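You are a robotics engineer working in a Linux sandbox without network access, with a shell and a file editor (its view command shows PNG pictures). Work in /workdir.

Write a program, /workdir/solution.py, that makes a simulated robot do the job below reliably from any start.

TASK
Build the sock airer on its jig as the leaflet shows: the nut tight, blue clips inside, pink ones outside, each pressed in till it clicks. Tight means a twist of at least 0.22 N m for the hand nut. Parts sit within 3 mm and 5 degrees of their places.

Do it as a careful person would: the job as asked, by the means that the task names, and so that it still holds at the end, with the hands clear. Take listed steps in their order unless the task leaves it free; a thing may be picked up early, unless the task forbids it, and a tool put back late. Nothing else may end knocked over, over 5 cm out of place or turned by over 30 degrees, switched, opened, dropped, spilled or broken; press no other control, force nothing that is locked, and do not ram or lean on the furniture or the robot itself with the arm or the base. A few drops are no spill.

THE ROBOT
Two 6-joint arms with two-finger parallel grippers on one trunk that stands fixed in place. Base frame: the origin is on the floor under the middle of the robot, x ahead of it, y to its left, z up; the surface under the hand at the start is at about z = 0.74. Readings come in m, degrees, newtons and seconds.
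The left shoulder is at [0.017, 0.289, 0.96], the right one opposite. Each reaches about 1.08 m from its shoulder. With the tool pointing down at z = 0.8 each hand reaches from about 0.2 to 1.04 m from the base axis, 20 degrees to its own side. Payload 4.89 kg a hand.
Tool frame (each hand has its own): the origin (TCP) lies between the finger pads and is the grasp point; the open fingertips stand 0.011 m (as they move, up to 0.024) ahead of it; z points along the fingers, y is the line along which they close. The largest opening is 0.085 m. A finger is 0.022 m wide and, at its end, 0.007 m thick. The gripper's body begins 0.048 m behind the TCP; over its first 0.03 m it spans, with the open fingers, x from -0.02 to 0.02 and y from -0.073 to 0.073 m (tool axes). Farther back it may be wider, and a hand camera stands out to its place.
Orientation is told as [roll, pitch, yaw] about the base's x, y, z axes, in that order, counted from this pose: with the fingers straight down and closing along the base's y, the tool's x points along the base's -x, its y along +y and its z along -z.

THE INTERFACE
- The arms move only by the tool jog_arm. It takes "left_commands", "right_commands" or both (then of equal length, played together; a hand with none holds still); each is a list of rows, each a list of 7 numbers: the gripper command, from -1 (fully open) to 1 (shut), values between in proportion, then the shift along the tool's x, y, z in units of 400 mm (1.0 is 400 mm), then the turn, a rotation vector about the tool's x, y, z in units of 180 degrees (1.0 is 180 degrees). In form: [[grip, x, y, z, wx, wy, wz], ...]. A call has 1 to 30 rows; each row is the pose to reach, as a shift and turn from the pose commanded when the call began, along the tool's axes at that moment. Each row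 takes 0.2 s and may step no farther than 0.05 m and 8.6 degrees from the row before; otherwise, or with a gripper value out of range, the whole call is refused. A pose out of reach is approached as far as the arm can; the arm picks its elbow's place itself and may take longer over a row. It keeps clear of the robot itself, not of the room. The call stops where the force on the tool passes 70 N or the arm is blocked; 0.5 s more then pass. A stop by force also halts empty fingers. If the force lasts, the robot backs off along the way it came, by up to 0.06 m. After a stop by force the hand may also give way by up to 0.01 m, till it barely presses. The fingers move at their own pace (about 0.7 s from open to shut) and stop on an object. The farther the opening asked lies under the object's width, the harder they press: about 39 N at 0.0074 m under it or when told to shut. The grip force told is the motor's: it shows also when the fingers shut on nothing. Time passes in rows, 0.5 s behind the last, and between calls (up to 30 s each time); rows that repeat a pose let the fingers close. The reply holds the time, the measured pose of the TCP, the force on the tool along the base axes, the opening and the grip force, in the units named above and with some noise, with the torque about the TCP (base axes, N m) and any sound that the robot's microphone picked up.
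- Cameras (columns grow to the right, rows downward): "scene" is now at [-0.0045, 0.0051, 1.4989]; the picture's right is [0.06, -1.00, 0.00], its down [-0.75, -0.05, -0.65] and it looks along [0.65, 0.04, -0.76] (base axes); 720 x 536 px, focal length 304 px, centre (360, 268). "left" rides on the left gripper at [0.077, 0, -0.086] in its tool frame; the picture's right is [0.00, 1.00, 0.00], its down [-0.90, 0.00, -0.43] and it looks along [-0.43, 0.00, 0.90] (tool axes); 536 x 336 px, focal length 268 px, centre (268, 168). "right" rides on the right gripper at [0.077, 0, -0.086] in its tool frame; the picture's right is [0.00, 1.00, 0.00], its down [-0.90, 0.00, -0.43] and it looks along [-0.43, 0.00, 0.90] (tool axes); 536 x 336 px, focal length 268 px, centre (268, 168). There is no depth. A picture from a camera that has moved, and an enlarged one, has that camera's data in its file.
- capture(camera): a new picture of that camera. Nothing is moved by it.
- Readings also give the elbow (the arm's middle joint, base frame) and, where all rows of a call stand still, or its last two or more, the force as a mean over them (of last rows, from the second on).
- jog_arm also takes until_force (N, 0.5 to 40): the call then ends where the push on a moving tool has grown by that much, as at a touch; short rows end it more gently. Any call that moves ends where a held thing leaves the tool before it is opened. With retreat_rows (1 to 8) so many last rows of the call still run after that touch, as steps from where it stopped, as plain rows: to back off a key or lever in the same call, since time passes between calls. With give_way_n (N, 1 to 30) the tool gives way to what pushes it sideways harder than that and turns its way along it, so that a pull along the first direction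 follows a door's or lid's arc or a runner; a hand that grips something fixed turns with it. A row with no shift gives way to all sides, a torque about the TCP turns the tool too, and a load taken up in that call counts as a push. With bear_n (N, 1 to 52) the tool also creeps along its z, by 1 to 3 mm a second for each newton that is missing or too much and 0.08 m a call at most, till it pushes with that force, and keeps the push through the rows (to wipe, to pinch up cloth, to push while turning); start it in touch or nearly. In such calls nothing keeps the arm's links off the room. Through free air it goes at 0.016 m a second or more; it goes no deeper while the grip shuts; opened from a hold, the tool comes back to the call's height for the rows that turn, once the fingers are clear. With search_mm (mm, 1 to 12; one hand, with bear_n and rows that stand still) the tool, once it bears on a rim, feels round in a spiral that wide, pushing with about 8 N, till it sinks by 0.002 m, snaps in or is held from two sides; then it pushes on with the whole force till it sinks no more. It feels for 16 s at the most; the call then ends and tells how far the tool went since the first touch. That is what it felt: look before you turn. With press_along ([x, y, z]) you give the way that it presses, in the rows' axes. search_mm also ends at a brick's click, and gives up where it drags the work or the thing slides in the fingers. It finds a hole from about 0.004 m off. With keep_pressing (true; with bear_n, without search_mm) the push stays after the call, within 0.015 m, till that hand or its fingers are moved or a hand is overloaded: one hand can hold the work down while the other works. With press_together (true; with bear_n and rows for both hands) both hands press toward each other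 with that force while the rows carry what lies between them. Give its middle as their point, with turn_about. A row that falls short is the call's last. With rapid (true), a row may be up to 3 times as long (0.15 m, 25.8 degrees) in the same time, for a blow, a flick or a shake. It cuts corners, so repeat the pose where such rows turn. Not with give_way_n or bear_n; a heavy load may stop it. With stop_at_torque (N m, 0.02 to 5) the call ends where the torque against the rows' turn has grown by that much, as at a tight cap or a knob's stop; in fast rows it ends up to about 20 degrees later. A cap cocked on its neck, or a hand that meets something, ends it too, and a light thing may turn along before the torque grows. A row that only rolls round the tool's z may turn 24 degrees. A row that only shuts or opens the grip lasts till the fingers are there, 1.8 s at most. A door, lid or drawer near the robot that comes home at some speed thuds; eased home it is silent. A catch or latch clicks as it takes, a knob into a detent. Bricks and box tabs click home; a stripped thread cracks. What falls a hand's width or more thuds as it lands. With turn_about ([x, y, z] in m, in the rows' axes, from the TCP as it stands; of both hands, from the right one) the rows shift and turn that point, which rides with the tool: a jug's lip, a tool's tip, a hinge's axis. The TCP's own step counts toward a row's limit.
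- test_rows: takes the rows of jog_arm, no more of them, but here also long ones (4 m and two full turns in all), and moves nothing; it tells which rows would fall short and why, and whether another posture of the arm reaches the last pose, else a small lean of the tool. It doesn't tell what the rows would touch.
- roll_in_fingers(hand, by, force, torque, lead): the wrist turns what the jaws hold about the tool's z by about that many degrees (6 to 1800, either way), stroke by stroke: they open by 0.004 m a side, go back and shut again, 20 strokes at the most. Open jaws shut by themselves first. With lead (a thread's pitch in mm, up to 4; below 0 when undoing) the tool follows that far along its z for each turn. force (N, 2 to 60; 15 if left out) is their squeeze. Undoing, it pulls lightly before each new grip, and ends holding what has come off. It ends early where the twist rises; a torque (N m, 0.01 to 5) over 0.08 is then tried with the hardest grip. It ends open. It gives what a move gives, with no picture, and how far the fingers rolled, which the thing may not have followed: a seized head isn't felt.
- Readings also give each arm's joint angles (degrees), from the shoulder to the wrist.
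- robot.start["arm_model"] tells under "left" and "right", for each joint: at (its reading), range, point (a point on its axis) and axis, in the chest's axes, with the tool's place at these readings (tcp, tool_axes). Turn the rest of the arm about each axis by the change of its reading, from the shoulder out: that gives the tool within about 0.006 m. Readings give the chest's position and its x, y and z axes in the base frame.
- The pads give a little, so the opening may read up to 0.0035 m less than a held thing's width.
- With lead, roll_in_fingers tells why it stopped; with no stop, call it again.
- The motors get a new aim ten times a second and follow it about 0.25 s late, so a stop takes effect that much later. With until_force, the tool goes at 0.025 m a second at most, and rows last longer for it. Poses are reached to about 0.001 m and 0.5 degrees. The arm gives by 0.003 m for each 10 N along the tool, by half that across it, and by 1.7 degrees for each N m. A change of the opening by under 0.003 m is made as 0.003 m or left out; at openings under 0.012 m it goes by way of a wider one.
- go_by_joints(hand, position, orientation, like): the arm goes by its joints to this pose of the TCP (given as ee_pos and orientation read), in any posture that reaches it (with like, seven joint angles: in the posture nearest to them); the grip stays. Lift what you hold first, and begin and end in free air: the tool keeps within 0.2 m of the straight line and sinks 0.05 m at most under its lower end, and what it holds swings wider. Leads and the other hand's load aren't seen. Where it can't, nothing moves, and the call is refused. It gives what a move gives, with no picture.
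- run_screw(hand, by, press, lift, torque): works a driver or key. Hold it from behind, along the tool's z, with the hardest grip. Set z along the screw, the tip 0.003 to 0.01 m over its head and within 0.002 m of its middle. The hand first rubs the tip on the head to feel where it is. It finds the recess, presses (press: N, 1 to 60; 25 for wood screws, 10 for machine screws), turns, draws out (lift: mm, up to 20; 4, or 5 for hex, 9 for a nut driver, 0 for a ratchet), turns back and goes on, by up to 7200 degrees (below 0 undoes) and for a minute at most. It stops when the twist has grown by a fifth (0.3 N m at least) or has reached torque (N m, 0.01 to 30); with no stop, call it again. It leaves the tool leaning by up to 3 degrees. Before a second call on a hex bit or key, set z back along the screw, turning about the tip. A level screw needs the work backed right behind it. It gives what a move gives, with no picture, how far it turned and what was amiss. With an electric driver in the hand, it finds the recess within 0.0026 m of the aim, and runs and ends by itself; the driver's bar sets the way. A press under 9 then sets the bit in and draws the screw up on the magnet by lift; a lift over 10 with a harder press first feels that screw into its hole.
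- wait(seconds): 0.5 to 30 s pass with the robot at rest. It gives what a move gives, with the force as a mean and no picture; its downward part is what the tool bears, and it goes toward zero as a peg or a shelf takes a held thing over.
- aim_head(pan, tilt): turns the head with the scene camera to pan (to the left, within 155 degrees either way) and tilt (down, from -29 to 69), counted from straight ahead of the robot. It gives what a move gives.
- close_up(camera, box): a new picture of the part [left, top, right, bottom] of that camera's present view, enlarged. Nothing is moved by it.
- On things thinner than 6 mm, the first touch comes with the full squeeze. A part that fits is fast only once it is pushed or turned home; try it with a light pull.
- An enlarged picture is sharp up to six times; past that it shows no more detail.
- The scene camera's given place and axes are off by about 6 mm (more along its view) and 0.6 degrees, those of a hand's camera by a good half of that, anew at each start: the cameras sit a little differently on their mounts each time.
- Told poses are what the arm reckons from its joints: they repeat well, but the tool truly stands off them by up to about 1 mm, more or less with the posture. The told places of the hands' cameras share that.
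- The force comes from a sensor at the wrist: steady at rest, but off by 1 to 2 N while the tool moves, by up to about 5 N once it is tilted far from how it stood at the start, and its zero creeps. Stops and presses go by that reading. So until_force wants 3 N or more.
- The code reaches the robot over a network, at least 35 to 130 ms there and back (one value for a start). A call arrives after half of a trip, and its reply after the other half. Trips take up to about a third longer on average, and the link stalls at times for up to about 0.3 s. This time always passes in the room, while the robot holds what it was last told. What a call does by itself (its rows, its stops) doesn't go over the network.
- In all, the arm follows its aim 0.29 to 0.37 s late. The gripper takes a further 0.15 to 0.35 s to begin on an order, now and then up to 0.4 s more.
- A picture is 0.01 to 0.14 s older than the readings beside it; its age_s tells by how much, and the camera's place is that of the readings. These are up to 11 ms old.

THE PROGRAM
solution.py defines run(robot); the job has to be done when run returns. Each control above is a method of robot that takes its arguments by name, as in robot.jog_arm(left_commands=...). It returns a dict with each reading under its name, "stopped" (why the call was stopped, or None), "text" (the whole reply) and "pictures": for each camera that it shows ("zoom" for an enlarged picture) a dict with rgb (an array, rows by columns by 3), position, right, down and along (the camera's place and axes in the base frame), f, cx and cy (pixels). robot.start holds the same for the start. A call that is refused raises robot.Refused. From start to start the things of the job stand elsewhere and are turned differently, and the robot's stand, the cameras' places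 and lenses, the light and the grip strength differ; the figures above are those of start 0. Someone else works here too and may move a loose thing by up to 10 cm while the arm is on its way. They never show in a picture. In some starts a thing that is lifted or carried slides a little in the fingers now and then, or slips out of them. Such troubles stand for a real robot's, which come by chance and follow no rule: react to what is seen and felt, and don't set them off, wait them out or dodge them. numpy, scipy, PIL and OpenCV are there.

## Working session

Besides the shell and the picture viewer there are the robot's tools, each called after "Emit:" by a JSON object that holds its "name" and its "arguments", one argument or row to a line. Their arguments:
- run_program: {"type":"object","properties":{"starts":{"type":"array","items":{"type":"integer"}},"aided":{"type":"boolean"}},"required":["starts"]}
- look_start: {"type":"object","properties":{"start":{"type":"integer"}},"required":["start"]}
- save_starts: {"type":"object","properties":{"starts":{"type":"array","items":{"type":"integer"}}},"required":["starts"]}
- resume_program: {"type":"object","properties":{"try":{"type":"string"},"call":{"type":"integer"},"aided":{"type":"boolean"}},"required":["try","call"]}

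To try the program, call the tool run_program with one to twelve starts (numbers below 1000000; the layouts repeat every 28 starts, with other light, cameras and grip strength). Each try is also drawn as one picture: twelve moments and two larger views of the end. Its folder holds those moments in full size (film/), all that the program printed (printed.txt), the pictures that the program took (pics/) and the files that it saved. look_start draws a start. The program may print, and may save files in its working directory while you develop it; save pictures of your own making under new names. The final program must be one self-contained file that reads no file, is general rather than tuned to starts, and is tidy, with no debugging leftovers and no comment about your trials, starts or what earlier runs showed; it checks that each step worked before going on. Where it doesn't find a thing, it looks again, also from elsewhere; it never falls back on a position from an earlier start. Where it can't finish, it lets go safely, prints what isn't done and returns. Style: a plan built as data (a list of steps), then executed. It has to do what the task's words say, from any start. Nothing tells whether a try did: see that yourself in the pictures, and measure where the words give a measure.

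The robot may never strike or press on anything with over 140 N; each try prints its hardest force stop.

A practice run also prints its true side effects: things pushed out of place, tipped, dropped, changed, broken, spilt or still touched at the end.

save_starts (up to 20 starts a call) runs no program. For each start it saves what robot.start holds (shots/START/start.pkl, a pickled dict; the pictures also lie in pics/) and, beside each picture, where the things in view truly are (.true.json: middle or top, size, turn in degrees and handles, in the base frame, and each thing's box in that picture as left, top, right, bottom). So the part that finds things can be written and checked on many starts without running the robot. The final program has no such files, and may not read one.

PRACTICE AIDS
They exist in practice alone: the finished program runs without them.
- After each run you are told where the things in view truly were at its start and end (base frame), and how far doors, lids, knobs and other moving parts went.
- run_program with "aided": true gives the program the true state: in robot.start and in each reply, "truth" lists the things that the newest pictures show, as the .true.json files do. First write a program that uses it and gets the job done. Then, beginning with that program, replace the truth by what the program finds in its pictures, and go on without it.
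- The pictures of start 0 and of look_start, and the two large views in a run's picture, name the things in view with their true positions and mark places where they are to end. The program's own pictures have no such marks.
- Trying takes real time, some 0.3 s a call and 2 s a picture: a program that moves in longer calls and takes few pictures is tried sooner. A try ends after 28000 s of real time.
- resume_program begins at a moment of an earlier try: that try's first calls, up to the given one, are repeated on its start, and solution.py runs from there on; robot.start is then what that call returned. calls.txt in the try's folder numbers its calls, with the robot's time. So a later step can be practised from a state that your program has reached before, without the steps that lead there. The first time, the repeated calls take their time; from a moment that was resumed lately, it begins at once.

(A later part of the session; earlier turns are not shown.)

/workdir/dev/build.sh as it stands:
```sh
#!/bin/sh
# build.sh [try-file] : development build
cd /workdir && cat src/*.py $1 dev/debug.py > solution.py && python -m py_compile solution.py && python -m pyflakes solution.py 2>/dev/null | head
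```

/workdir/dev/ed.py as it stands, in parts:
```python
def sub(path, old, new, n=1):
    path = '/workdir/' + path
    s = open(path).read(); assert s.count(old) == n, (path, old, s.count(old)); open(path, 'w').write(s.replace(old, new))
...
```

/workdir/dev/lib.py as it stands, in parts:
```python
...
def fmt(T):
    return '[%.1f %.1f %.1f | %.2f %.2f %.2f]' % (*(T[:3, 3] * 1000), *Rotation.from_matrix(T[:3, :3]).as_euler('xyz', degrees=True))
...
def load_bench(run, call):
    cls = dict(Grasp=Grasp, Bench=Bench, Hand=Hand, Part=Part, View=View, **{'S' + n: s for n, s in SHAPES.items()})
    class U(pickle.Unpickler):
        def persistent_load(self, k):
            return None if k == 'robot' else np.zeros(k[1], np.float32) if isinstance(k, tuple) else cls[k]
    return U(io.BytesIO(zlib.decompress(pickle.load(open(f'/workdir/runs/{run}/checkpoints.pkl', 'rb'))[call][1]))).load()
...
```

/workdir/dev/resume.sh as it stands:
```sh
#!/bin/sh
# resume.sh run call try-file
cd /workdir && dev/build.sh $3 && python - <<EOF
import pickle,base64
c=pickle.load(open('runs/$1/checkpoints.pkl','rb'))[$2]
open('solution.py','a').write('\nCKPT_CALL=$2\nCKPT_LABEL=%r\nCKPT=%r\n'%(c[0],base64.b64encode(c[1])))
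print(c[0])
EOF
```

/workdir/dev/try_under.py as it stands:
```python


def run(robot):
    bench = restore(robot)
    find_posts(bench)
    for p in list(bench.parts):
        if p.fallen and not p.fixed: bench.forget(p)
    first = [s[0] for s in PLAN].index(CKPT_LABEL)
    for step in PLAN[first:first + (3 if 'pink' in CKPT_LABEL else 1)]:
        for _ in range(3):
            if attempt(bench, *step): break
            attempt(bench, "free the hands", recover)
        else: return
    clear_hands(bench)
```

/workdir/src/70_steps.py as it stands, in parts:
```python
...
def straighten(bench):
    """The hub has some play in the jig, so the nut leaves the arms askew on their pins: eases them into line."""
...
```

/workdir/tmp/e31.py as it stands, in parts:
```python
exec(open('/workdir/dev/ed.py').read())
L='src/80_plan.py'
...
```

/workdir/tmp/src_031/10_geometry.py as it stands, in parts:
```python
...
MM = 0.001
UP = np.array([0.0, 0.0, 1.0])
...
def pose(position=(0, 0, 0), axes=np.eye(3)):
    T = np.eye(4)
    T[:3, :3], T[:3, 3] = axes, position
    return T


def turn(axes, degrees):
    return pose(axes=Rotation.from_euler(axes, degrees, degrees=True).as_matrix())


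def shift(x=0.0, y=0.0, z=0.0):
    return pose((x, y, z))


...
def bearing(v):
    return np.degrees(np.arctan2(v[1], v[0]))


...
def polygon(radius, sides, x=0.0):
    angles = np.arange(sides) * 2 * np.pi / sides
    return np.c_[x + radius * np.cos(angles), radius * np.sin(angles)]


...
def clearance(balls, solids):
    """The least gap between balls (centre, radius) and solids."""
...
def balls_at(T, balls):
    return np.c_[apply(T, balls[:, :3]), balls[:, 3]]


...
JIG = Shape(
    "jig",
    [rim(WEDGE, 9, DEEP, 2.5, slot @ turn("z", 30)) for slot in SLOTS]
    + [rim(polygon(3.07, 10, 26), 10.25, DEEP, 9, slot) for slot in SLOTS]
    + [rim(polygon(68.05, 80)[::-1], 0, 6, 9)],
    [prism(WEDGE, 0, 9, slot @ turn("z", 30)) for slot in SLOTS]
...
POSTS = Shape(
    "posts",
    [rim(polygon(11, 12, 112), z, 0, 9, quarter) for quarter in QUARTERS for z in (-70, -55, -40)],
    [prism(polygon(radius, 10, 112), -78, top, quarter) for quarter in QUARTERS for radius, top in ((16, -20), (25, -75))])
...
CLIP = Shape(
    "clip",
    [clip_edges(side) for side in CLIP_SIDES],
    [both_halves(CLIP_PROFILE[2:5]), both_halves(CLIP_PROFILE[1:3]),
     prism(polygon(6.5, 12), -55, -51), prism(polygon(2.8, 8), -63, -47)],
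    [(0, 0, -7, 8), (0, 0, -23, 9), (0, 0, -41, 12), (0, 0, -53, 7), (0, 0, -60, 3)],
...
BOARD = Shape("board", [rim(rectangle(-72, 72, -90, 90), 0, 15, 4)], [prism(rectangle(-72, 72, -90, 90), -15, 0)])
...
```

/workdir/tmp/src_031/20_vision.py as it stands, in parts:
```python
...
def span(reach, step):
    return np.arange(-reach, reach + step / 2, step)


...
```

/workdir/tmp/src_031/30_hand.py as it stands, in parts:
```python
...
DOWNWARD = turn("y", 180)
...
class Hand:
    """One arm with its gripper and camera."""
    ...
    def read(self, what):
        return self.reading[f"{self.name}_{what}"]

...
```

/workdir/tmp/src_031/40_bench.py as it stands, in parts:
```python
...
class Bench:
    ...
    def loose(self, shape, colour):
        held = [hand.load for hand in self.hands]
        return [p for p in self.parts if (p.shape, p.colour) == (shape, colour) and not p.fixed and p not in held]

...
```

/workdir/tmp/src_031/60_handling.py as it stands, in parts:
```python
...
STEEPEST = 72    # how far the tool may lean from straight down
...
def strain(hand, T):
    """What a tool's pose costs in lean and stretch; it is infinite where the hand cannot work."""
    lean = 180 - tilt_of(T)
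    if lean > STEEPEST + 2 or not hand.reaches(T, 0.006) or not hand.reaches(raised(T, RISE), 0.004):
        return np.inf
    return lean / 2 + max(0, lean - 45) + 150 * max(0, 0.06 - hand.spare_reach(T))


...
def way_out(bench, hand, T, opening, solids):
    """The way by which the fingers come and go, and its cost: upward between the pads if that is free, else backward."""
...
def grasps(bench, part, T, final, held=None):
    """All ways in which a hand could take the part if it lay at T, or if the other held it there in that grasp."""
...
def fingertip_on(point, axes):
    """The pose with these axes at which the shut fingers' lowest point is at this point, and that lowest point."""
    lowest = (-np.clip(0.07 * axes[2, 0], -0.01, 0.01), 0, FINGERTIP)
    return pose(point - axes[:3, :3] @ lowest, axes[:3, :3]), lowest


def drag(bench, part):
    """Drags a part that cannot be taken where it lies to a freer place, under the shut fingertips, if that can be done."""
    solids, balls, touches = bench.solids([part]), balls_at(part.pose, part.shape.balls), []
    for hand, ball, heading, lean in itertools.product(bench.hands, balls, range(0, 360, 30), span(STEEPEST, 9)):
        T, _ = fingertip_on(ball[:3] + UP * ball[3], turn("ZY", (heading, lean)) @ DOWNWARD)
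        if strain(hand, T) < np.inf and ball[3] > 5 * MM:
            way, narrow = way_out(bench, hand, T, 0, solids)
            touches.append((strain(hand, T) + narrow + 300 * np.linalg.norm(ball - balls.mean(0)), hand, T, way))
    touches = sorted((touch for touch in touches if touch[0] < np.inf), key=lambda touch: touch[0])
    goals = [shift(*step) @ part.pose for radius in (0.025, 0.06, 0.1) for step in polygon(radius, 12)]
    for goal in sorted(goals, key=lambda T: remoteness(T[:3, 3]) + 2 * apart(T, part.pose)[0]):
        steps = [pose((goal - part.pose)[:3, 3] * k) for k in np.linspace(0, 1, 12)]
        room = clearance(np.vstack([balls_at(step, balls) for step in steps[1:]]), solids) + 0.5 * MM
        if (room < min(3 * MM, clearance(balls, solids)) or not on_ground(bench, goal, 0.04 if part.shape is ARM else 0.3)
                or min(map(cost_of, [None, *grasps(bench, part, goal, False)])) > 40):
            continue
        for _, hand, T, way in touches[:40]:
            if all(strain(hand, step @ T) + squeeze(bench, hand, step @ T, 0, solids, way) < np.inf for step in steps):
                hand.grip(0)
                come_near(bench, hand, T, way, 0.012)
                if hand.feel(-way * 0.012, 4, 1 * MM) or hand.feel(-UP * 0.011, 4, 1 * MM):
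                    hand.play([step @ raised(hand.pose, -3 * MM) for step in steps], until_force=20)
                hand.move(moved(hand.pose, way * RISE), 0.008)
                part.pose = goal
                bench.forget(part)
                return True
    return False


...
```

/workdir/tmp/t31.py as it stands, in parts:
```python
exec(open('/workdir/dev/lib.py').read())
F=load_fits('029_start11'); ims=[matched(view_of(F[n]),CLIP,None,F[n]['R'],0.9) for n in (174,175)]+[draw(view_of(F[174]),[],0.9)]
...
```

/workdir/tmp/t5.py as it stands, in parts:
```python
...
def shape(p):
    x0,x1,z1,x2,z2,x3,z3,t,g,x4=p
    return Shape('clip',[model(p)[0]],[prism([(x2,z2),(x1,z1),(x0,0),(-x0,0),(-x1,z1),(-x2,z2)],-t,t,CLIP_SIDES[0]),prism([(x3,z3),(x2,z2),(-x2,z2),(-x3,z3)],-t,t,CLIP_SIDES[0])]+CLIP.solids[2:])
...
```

View /workdir/runs/031_start4/film.png

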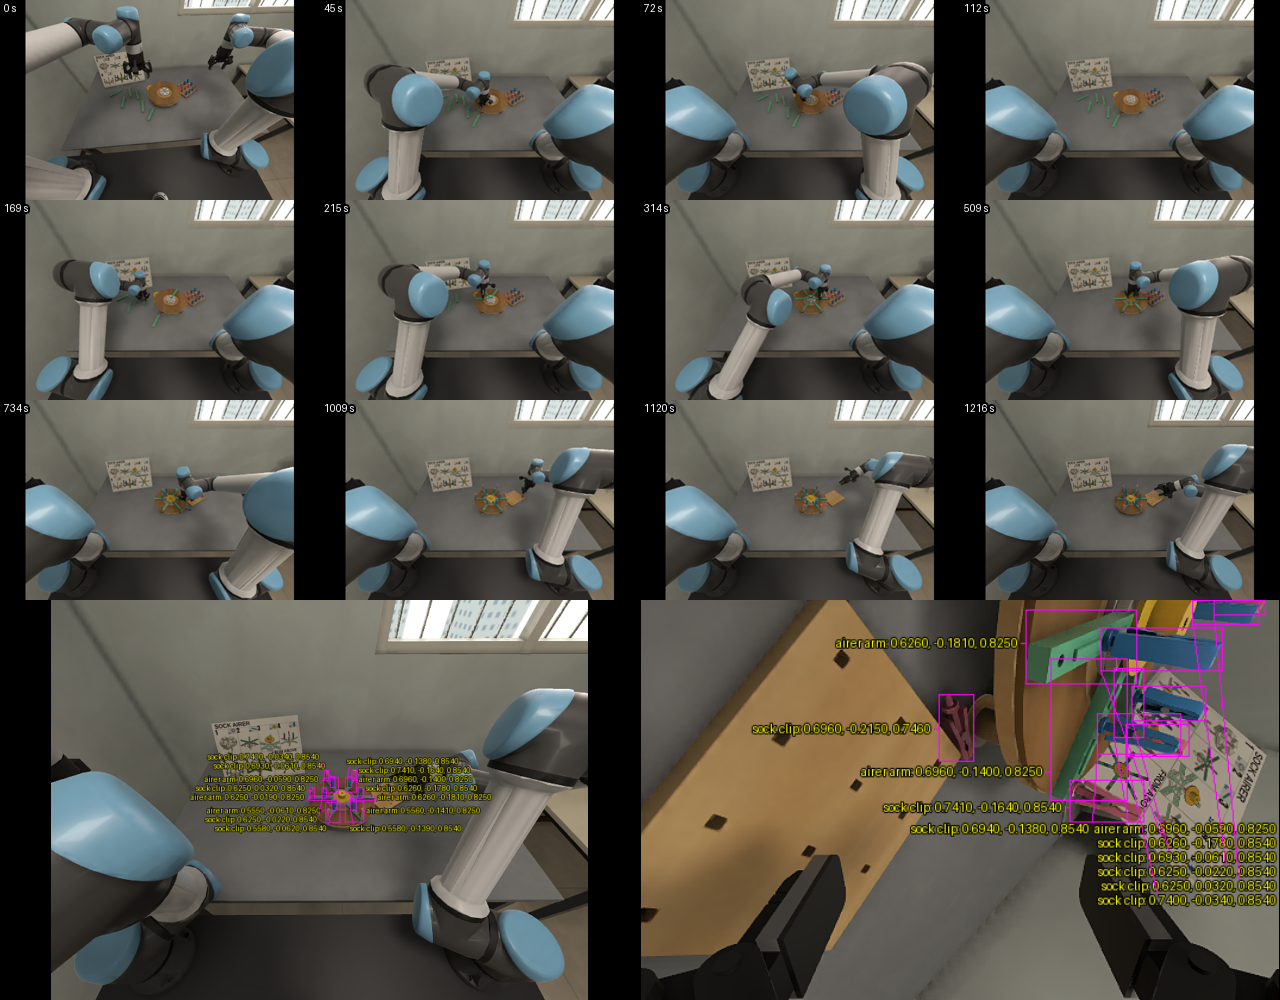

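```bash
cd /workdir && cat > tmp/t32.py <<'EOF'
exec(open('/workdir/dev/lib.py').read())
import time,sys
b=load_bench('031_start4',473)
part=[p for p in b.loose(CLIP,'pink')][0]
print(fmt(part.pose), [ (str(p),fmt(p.pose)) for p in b.parts if p.shape in (BOARD,POSTS,JIG)])
solids, balls, touches = b.solids([part]), balls_at(part.pose, part.shape.balls), []
print(balls*1000, np.linalg.norm(balls[:,:2]-b.jig.pose[:2,3],axis=1))
print('clear now', clearance(balls,solids))
for hand, k, heading, lean in itertools.product(b.hands, range(len(balls)), range(0, 360, 30), span(STEEPEST, 9)):
    ball=balls[k]
    T, _ = fingertip_on(ball[:3] + UP * ball[3], turn("ZY", (heading, lean)) @ DOWNWARD)
    if strain(hand, T) < np.inf and ball[3] > 5 * MM:
        way, narrow = way_out(b, hand, T, 0, solids)
        if narrow<np.inf: touches.append((strain(hand, T) + narrow, hand.name, k, heading, lean, way))
for t in sorted(touches,key=lambda t:t[0])[:20]: print(t)
for radius in (0.025,0.06,0.1):
  for step in polygon(radius,12):
    goal=shift(*step)@part.pose
    steps = [pose((goal - part.pose)[:3, 3] * k) for k in np.linspace(0, 1, 12)]
    room = clearance(np.vstack([balls_at(s, balls) for s in steps[1:]]), solids)
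    if room>clearance(balls,solids)-.004: print(step*1000, room*1000, min(map(cost_of, [None, *grasps(b, part, goal, False)])))
EOF
python tmp/t32.py
```

```text
[726.0 -205.4 746.4 | 92.44 14.32 109.31] [('airer jig', '[625.4 -100.5 817.5 | 0.00 0.00 -29.78]'), ('wood board', '[706.7 -332.6 754.5 | 0.00 0.00 34.35]'), ('airer posts', '[625.4 -100.5 817.5 | 0.00 -0.00 42.22]')]
[[ 719.42  -207.644  746.639    8.   ]
 [ 704.279 -212.773  747.298    9.   ]
 [ 687.244 -218.542  748.04    12.   ]
 [ 675.888 -222.389  748.534    7.   ]
 [ 669.264 -224.633  748.823    3.   ]] [0.143 0.137 0.133 0.132 0.132]
clear now -0.0024229091691009173
(np.float64(50.99999999999996), 'right', 0, 300, np.float64(54.0), array([ 0.405, -0.701,  0.588]))
(np.float64(51.81661593223231), 'right', 0, 120, np.float64(-45.0), array([ 0.354, -0.612,  0.707]))
(np.float64(51.81661593223231), 'right', 0, 300, np.float64(45.0), array([ 0.354, -0.612,  0.707]))
(np.float64(54.82275374214733), 'right', 0, 330, np.float64(54.0), array([ 0.701, -0.405,  0.588]))
(np.float64(54.82275374214736), 'right', 0, 150, np.float64(-54.0), array([ 0.701, -0.405,  0.588]))
(np.float64(56.592038180016935), 'right', 1, 300, np.float64(54.0), array([ 0.405, -0.701,  0.588]))
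(np.float64(57.188603039869726), 'right', 0, 150, np.float64(-45.0), array([ 0.612, -0.354,  0.707]))
(np.float64(57.188603039869726), 'right', 0, 330, np.float64(45.0), array([ 0.612, -0.354,  0.707]))
(np.float64(64.49999999999996), 'right', 1, 270, np.float64(63.0), array([-0.   , -0.891,  0.454]))
(np.float64(64.5), 'right', 1, 300, np.float64(63.0), array([ 0.446, -0.772,  0.454]))
(np.float64(70.26422443862555), 'right', 3, 300, np.float64(63.0), array([ 0.446, -0.772,  0.454]))
(np.float64(70.26543436415636), 'right', 3, 270, np.float64(63.0), array([-0.   , -0.891,  0.454]))
(np.float64(70.75155214132134), 'right', 1, 330, np.float64(63.0), array([ 0.772, -0.446,  0.454]))
(np.float64(71.2941792786769), 'right', 3, 300, np.float64(54.0), array([ 0.405, -0.701,  0.588]))
(np.float64(72.61311741848192), 'right', 2, 300, np.float64(63.0), array([ 0.446, -0.772,  0.454]))
(np.float64(73.14326332365945), 'right', 0, 270, np.float64(54.0), array([-0.   , -0.809,  0.588]))
(np.float64(74.02634068253607), 'right', 1, 330, np.float64(54.0), array([ 0.701, -0.405,  0.588]))
(np.float64(74.02634068253612), 'right', 1, 150, np.float64(-54.0), array([ 0.701, -0.405,  0.588]))
(np.float64(79.218066563669), 'right', 0, 300, np.float64(63.0), array([ 0.446, -0.772,  0.454]))
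(np.float64(79.91646696417062), 'right', 0, 270, np.float64(63.0), array([-0.   , -0.891,  0.454]))
[-25.   0.] -3.8588826541082684 inf
[-21.651 -12.5  ] -1.6925262114351123 inf
[-60.   0.] -3.8588670396111286 inf
[-51.962 -30.   ] -1.6236127197159986 inf
[-100.    0.] -3.8588826541082684 inf
[-86.603 -50.   ] -1.347958752839766 110.74932984041126
```

```bash
cd /workdir && cat dev/ed.py && cat > tmp/e32.py <<'EOF'
exec(open('/workdir/dev/ed.py').read())
sub(K, '''    goals = [shift(*step) @ part.pose for radius in (0.025, 0.06, 0.1) for step in polygon(radius, 12)]
''', '''    lengthwise = turn("z", bearing(balls[-1] - balls[0]))[:2, :2]
    goals = [shift(*lengthwise @ step) @ part.pose for radius in (0.025, 0.06, 0.1) for step in polygon(radius, 12)]
''')
sub(K, '''for step in steps[1:]]), solids) + 0.5 * MM
        if (room < min(3 * MM, clearance(balls, solids)) or''', '''for step in steps[1:]]), solids)
        if (room < min(2.5 * MM, clearance(balls, solids) - 3 * MM) or''')
EOF
python tmp/e32.py && cat > tmp/t33.py <<'EOF'
exec(open('/workdir/dev/lib.py').read())
import time,sys
class Stop(Exception): pass
def come_near(bench,hand,T,way,d): print('   DRAG',hand.name,fmt(T@DOWNWARD),way, fmt(sys._getframe(1).f_locals['goal'])); raise Stop
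Hand.grip=lambda *a:None
b=load_bench('031_start4',473)
part=[p for p in b.loose(CLIP,'pink')][0]
t=time.time()
try: print(drag(b,part))
except Stop: pass
print(time.time()-t)
EOF
python tmp/t33.py
```

```text
def sub(path, old, new, n=1):
    path = '/workdir/' + path
    s = open(path).read(); assert s.count(old) == n, (path, old, s.count(old)); open(path, 'w').write(s.replace(old, new))
def between(path, a, b, new):
    path = '/workdir/' + path
    s = open(path).read(); assert s.count(a) == 1, (a, s.count(a)); i = s.index(a); j = len(s) if b is None else s.index(b, i + 1)
    open(path, 'w').write(s[:i] + new + s[j:])
G, V, H, B, P, K, S = ['src/' + n for n in ('10_geometry.py', '20_vision.py', '30_hand.py', '40_bench.py', '50_parts.py', '60_handling.py', '70_steps.py')]
   DRAG right [726.4 -219.7 777.1 | 0.00 54.00 -60.00] [ 0.405 -0.701  0.588] [820.8 -173.3 746.4 | 92.44 14.32 109.31]
40.42990064620972
```

```bash
cd /workdir && dev/resume.sh 029_start4 455 dev/try_under.py
```

```text
fit pink clip 6
```

Emit:
{"name": "resume_program", "arguments": {
  "try": "029_start4",
  "call": 455,
  "aided": true
}}

```text
start 4: the program ran to its end; ended at 1395 s after 81 calls; force stops 0; side effects: none; picture: runs/032_start4/film.png
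truly, at the start (base frame, m): airer arm middle [0.537, 0.1, 0.747], turned 4.0 degrees; airer arm middle [0.677, 0.156, 0.747], turned 13.0 degrees; airer arm middle [0.596, 0.277, 0.747], turned -1.0 degrees; airer arm middle [0.71, 0.227, 0.747], turned 13.0 degrees; airer arm middle [0.45, 0.029, 0.747], turned -23.0 degrees; airer arm middle [0.712, 0.368, 0.747], turned -51.0 degrees; sock clip middle [0.788, -0.36, 0.778], turned 34.0 degrees; sock clip middle [0.745, -0.39, 0.778], turned 34.0 degrees; sock clip middle [0.677, -0.381, 0.778], turned 34.0 degrees; sock clip middle [0.762, -0.322, 0.778], turned 34.0 degrees; sock clip middle [0.625, -0.305, 0.778], turned 34.0 degrees; sock clip middle [0.651, -0.343, 0.778], turned 34.0 degrees; sock clip middle [0.668, -0.276, 0.778], turned 34.0 degrees; sock clip middle [0.72, -0.352, 0.778], turned 34.0 degrees; sock clip middle [0.736, -0.284, 0.778], turned 34.0 degrees; sock clip middle [0.694, -0.314, 0.778], turned 34.0 degrees
truly, at the end (base frame, m): airer arm middle [0.696, -0.14, 0.825], turned -29.0 degrees; airer arm middle [0.696, -0.059, 0.825], turned 30.0 degrees; airer arm middle [0.555, -0.061, 0.825], turned 152.0 degrees; airer arm middle [0.556, -0.141, 0.825], turned -149.0 degrees; airer arm middle [0.625, -0.019, 0.825], turned 91.0 degrees; airer arm middle [0.626, -0.181, 0.825], turned -89.0 degrees; sock clip middle [0.626, -0.178, 0.854], turned 91.0 degrees; sock clip middle [0.558, -0.139, 0.854], turned 31.0 degrees; sock clip middle [0.558, -0.062, 0.854], turned 152.0 degrees; sock clip middle [0.693, -0.061, 0.854], turned 31.0 degrees; sock clip middle [0.694, -0.138, 0.854], turned -28.0 degrees; sock clip middle [0.625, -0.022, 0.854], turned 91.0 degrees;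 sock clip middle [0.706, -0.211, 0.748], turned 99.0 degrees; sock clip middle [0.625, 0.032, 0.854], turned 91.0 degrees; sock clip middle [0.741, -0.164, 0.854], turned -29.0 degrees; sock clip middle [0.74, -0.034, 0.854], turned 31.0 degrees
fit pink clip 6: no hand can take the pink clip to its place
fit pink clip 6: no hand can take the pink clip to its place
fit pink clip 6: no hand can take the pink clip to its place
```

```bash
cd /workdir && cut -c1-260 runs/032_start4/log.txt | grep -v "^  fit" | grep -A14 "^DRAG \[" | head -70; grep -n "MAKE_OUT\|TRUTH" runs/032_start4/log.txt
```

```text
DRAG [724.7 -206.2 747.1 | 99.37 9.35 126.58]
    t1162.5 r 2  [0.6502, -0.3266, 0.8685] [-27.9, -43.0, 110.5] F [1.7, 5.9, 1.7] w 0.0 28.6 
    t1168.2 r 25  [0.7499, -0.2942, 0.8349] [0.3, 54.3, -59.8] F [-0.1, 2.9, 0.3] w 0.0 28.8 
    t1170.6 r 8  [0.718, -0.2402, 0.7891] [-0.2, 54.0, -60.1] F [0.1, 2.2, 0.4] w 0.0 28.6 
    t1173.9 r 13 {'until_force': 4} [0.7129, -0.2314, 0.7819] [-0.3, 54.0, -60.1] F [0.1, 2.3, 0.4] w 0.0 28.4 
    t1176.4 r 11 {'until_force': 4} [0.7136, -0.2313, 0.7756] [-0.2, 54.0, -60.1] F [0.3, 2.9, 0.7] w 0.0 29.4 stopped in row 9 (right hand): touch
    t1181.4 r 12 {'until_force': 20} [0.7944, -0.1741, 0.7727] [-0.3, 54.0, -60.2] F [-0.4, 2.5, 0.1] w 0.0 29.2 
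    t1183.1 r 5  [0.8084, -0.1986, 0.7921] [-0.2, 54.0, -60.1] F [-0.1, 2.4, -0.1] w 0.0 28.2 
DRAG -> True [806.6 -148.8 747.1 | 99.37 9.35 126.58]
    t1187.2 r 15  [0.8061, -0.1495, 0.983] [0.0, 0.0, -139.8] F [0.1, 0.8, 0.7] w 0.0 29.1 
    t1189.4 r 2  [0.8061, -0.1495, 0.9829] [0.0, -0.1, -139.8] F [-0.1, 1.0, 1.0] w 0.0848 0.1 
TAKE_STOCK -> pc0 bc0 yn0 ga0 wb1
TAKE_STOCK -> pc0 bc0 yn0 ga0 wb1
EXAMINE pink [ 723.27 -212.27  747.5 ]
    t1192.8 r 8  [0.7242, -0.3264, 0.877] [-39.5, 7.7, -163.5] F [0.3, 3.8, 1.2] w 0.0848 0.1 
--
DRAG [735.9 -213.4 749.7 | 97.21 27.84 93.78]
    t1274.0 r 2  [0.6773, -0.3326, 0.8668] [-38.6, -34.5, 133.0] F [1.2, 5.7, 1.4] w 0.0 19.2 
    t1276.0 r 6  [0.7659, -0.2769, 0.8464] [-0.3, -44.7, 120.1] F [-0.2, 2.4, 0.6] w 0.0 18.8 
    t1278.4 r 8  [0.7384, -0.2302, 0.7915] [0.3, -45.0, 119.8] F [-0.5, 2.7, 0.6] w 0.0 19.2 
    t1281.5 r 12 {'until_force': 4} [0.7338, -0.2225, 0.7833] [0.2, -45.0, 119.8] F [0.2, 2.4, 0.6] w 0.0 18.7 
    t1283.9 r 11 {'until_force': 4} [0.7343, -0.2223, 0.7772] [0.2, -45.0, 119.8] F [0.0, 2.5, 0.8] w 0.0 19.3 stopped in row 9 (right hand): touch
    t1288.8 r 12 {'until_force': 20} [0.8196, -0.1719, 0.7746] [0.3, -45.0, 119.8] F [-0.4, 2.4, 0.2] w 0.0 18.8 
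    t1290.6 r 5  [0.8318, -0.1925, 0.7982] [0.3, -45.0, 119.7] F [-0.3, 2.5, 0.0] w 0.0 19.4 
DRAG -> True [822.2 -162.8 749.7 | 97.21 27.84 93.78]
    t1293.3 r 8  [0.8205, -0.1635, 0.9826] [-0.2, 0.0, 142.2] F [-0.2, 1.0, 1.3] w 0.0 19.5 
    t1295.5 r 2  [0.8204, -0.1634, 0.9826] [-0.2, 0.0, 142.1] F [-0.4, 0.7, 0.8] w 0.0852 0.0 
TAKE_STOCK -> pc0 bc0 yn0 ga0 wb1
TAKE_STOCK -> pc0 bc0 yn0 ga0 wb1
EXAMINE pink [ 711.16 -211.37  747.5 ]
    t1299.2 r 9  [0.7884, -0.3068, 0.87] [14.4, -48.5, 109.1] F [-0.2, 1.9, 0.6] w 0.0852 0.0 
--
DRAG [736.8 -205.4 746.9 | 92.93 -11.35 99.76]
DRAG -> False [736.8 -205.4 746.9 | 92.93 -11.35 99.76]
TROUBLE no hand can take the pink clip to its place
   TRUTH sock clip [0.706, -0.211, 0.748] 99.0 tilt 92 [0.738, 0.758]
CHECKPOINT 531 fit pink clip 6
CHOOSE_GRASP -> None
CHOOSE_GRASP -> None
DRAG [736.8 -205.4 746.9 | 92.93 -11.35 99.76]
DRAG -> False [736.8 -205.4 746.9 | 92.93 -11.35 99.76]
TROUBLE no hand can take the pink clip to its place
   TRUTH sock clip [0.706, -0.211, 0.748] 99.0 tilt 92 [0.738, 0.758]
CHECKPOINT 533 fit pink clip 6
CHOOSE_GRASP -> None
CHOOSE_GRASP -> None
DRAG [736.8 -205.4 746.9 | 92.93 -11.35 99.76]
DRAG -> False [736.8 -205.4 746.9 | 92.93 -11.35 99.76]
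TROUBLE no hand can take the pink clip to its place
   TRUTH sock clip [0.706, -0.211, 0.748] 99.0 tilt 92 [0.738, 0.758]
FINAL arm0(82 1.2 8 y1 t0) arm1(82 -0.1 8 y0 t0) arm2(81 -0.4 8 y1 t0) arm3(80 1.1 8 y2 t0) arm4(80 1.4 8 y1 t0) arm5(81 1.6 8 y1 t0) clip0(79 2.0 37 y2 t0) clip1(79 -0.3 37 y1 t0) clip2(78 -0.4 37 y1 t0) clip3(77 0.5 37 y2 t0) clip4(77 0.6 37 y1 t0) clip5(78 
REAL 405 s, cpu 235 s
13:MAKE_OUT clip 666 [696.3 -219.5 752.3 | 149.99 12.78 41.20] -> [724.7 -206.2 747.1 | 99.37 9.35 126.58] seen 0.65
19:   TRUTH sock clip [0.696, -0.215, 0.746] 109.0 tilt 91 [0.739, 0.753]
43:MAKE_OUT clip 2335 [727.7 -240.7 791.5 | 28.40 48.03 127.27] -> [720.7 -227.3 773.8 | 37.05 13.88 3.76] seen 0.68
49:   TRUTH sock clip [0.705, -0.211, 0.748] 90.0 tilt 92 [0.738, 0.758]
68:MAKE_OUT clip 723 [704.6 -218.3 754.7 | 31.59 7.70 171.40] -> [735.9 -213.4 749.7 | 97.21 27.84 93.78] seen 0.60
74:   TRUTH sock clip [0.705, -0.211, 0.748] 90.0 tilt 92 [0.738, 0.758]
98:MAKE_OUT clip 669 [707.3 -214.5 752.6 | 33.03 2.46 -174.77] -> [736.8 -205.4 746.9 | 92.93 -11.35 99.76] seen 0.75
104:   TRUTH sock clip [0.706, -0.211, 0.748] 99.0 tilt 92 [0.738, 0.758]
110:   TRUTH sock clip [0.706, -0.211, 0.748] 99.0 tilt 92 [0.738, 0.758]
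117:   TRUTH sock clip [0.706, -0.211, 0.748] 99.0 tilt 92 [0.738, 0.758]
124:   TRUTH sock clip [0.706, -0.211, 0.748] 99.0 tilt 92 [0.738, 0.758]
```

```bash
cd /workdir
rm -rf tmp/src_033; cp -r src tmp/src_033; dev/build.sh
```

```text
(no output)
```

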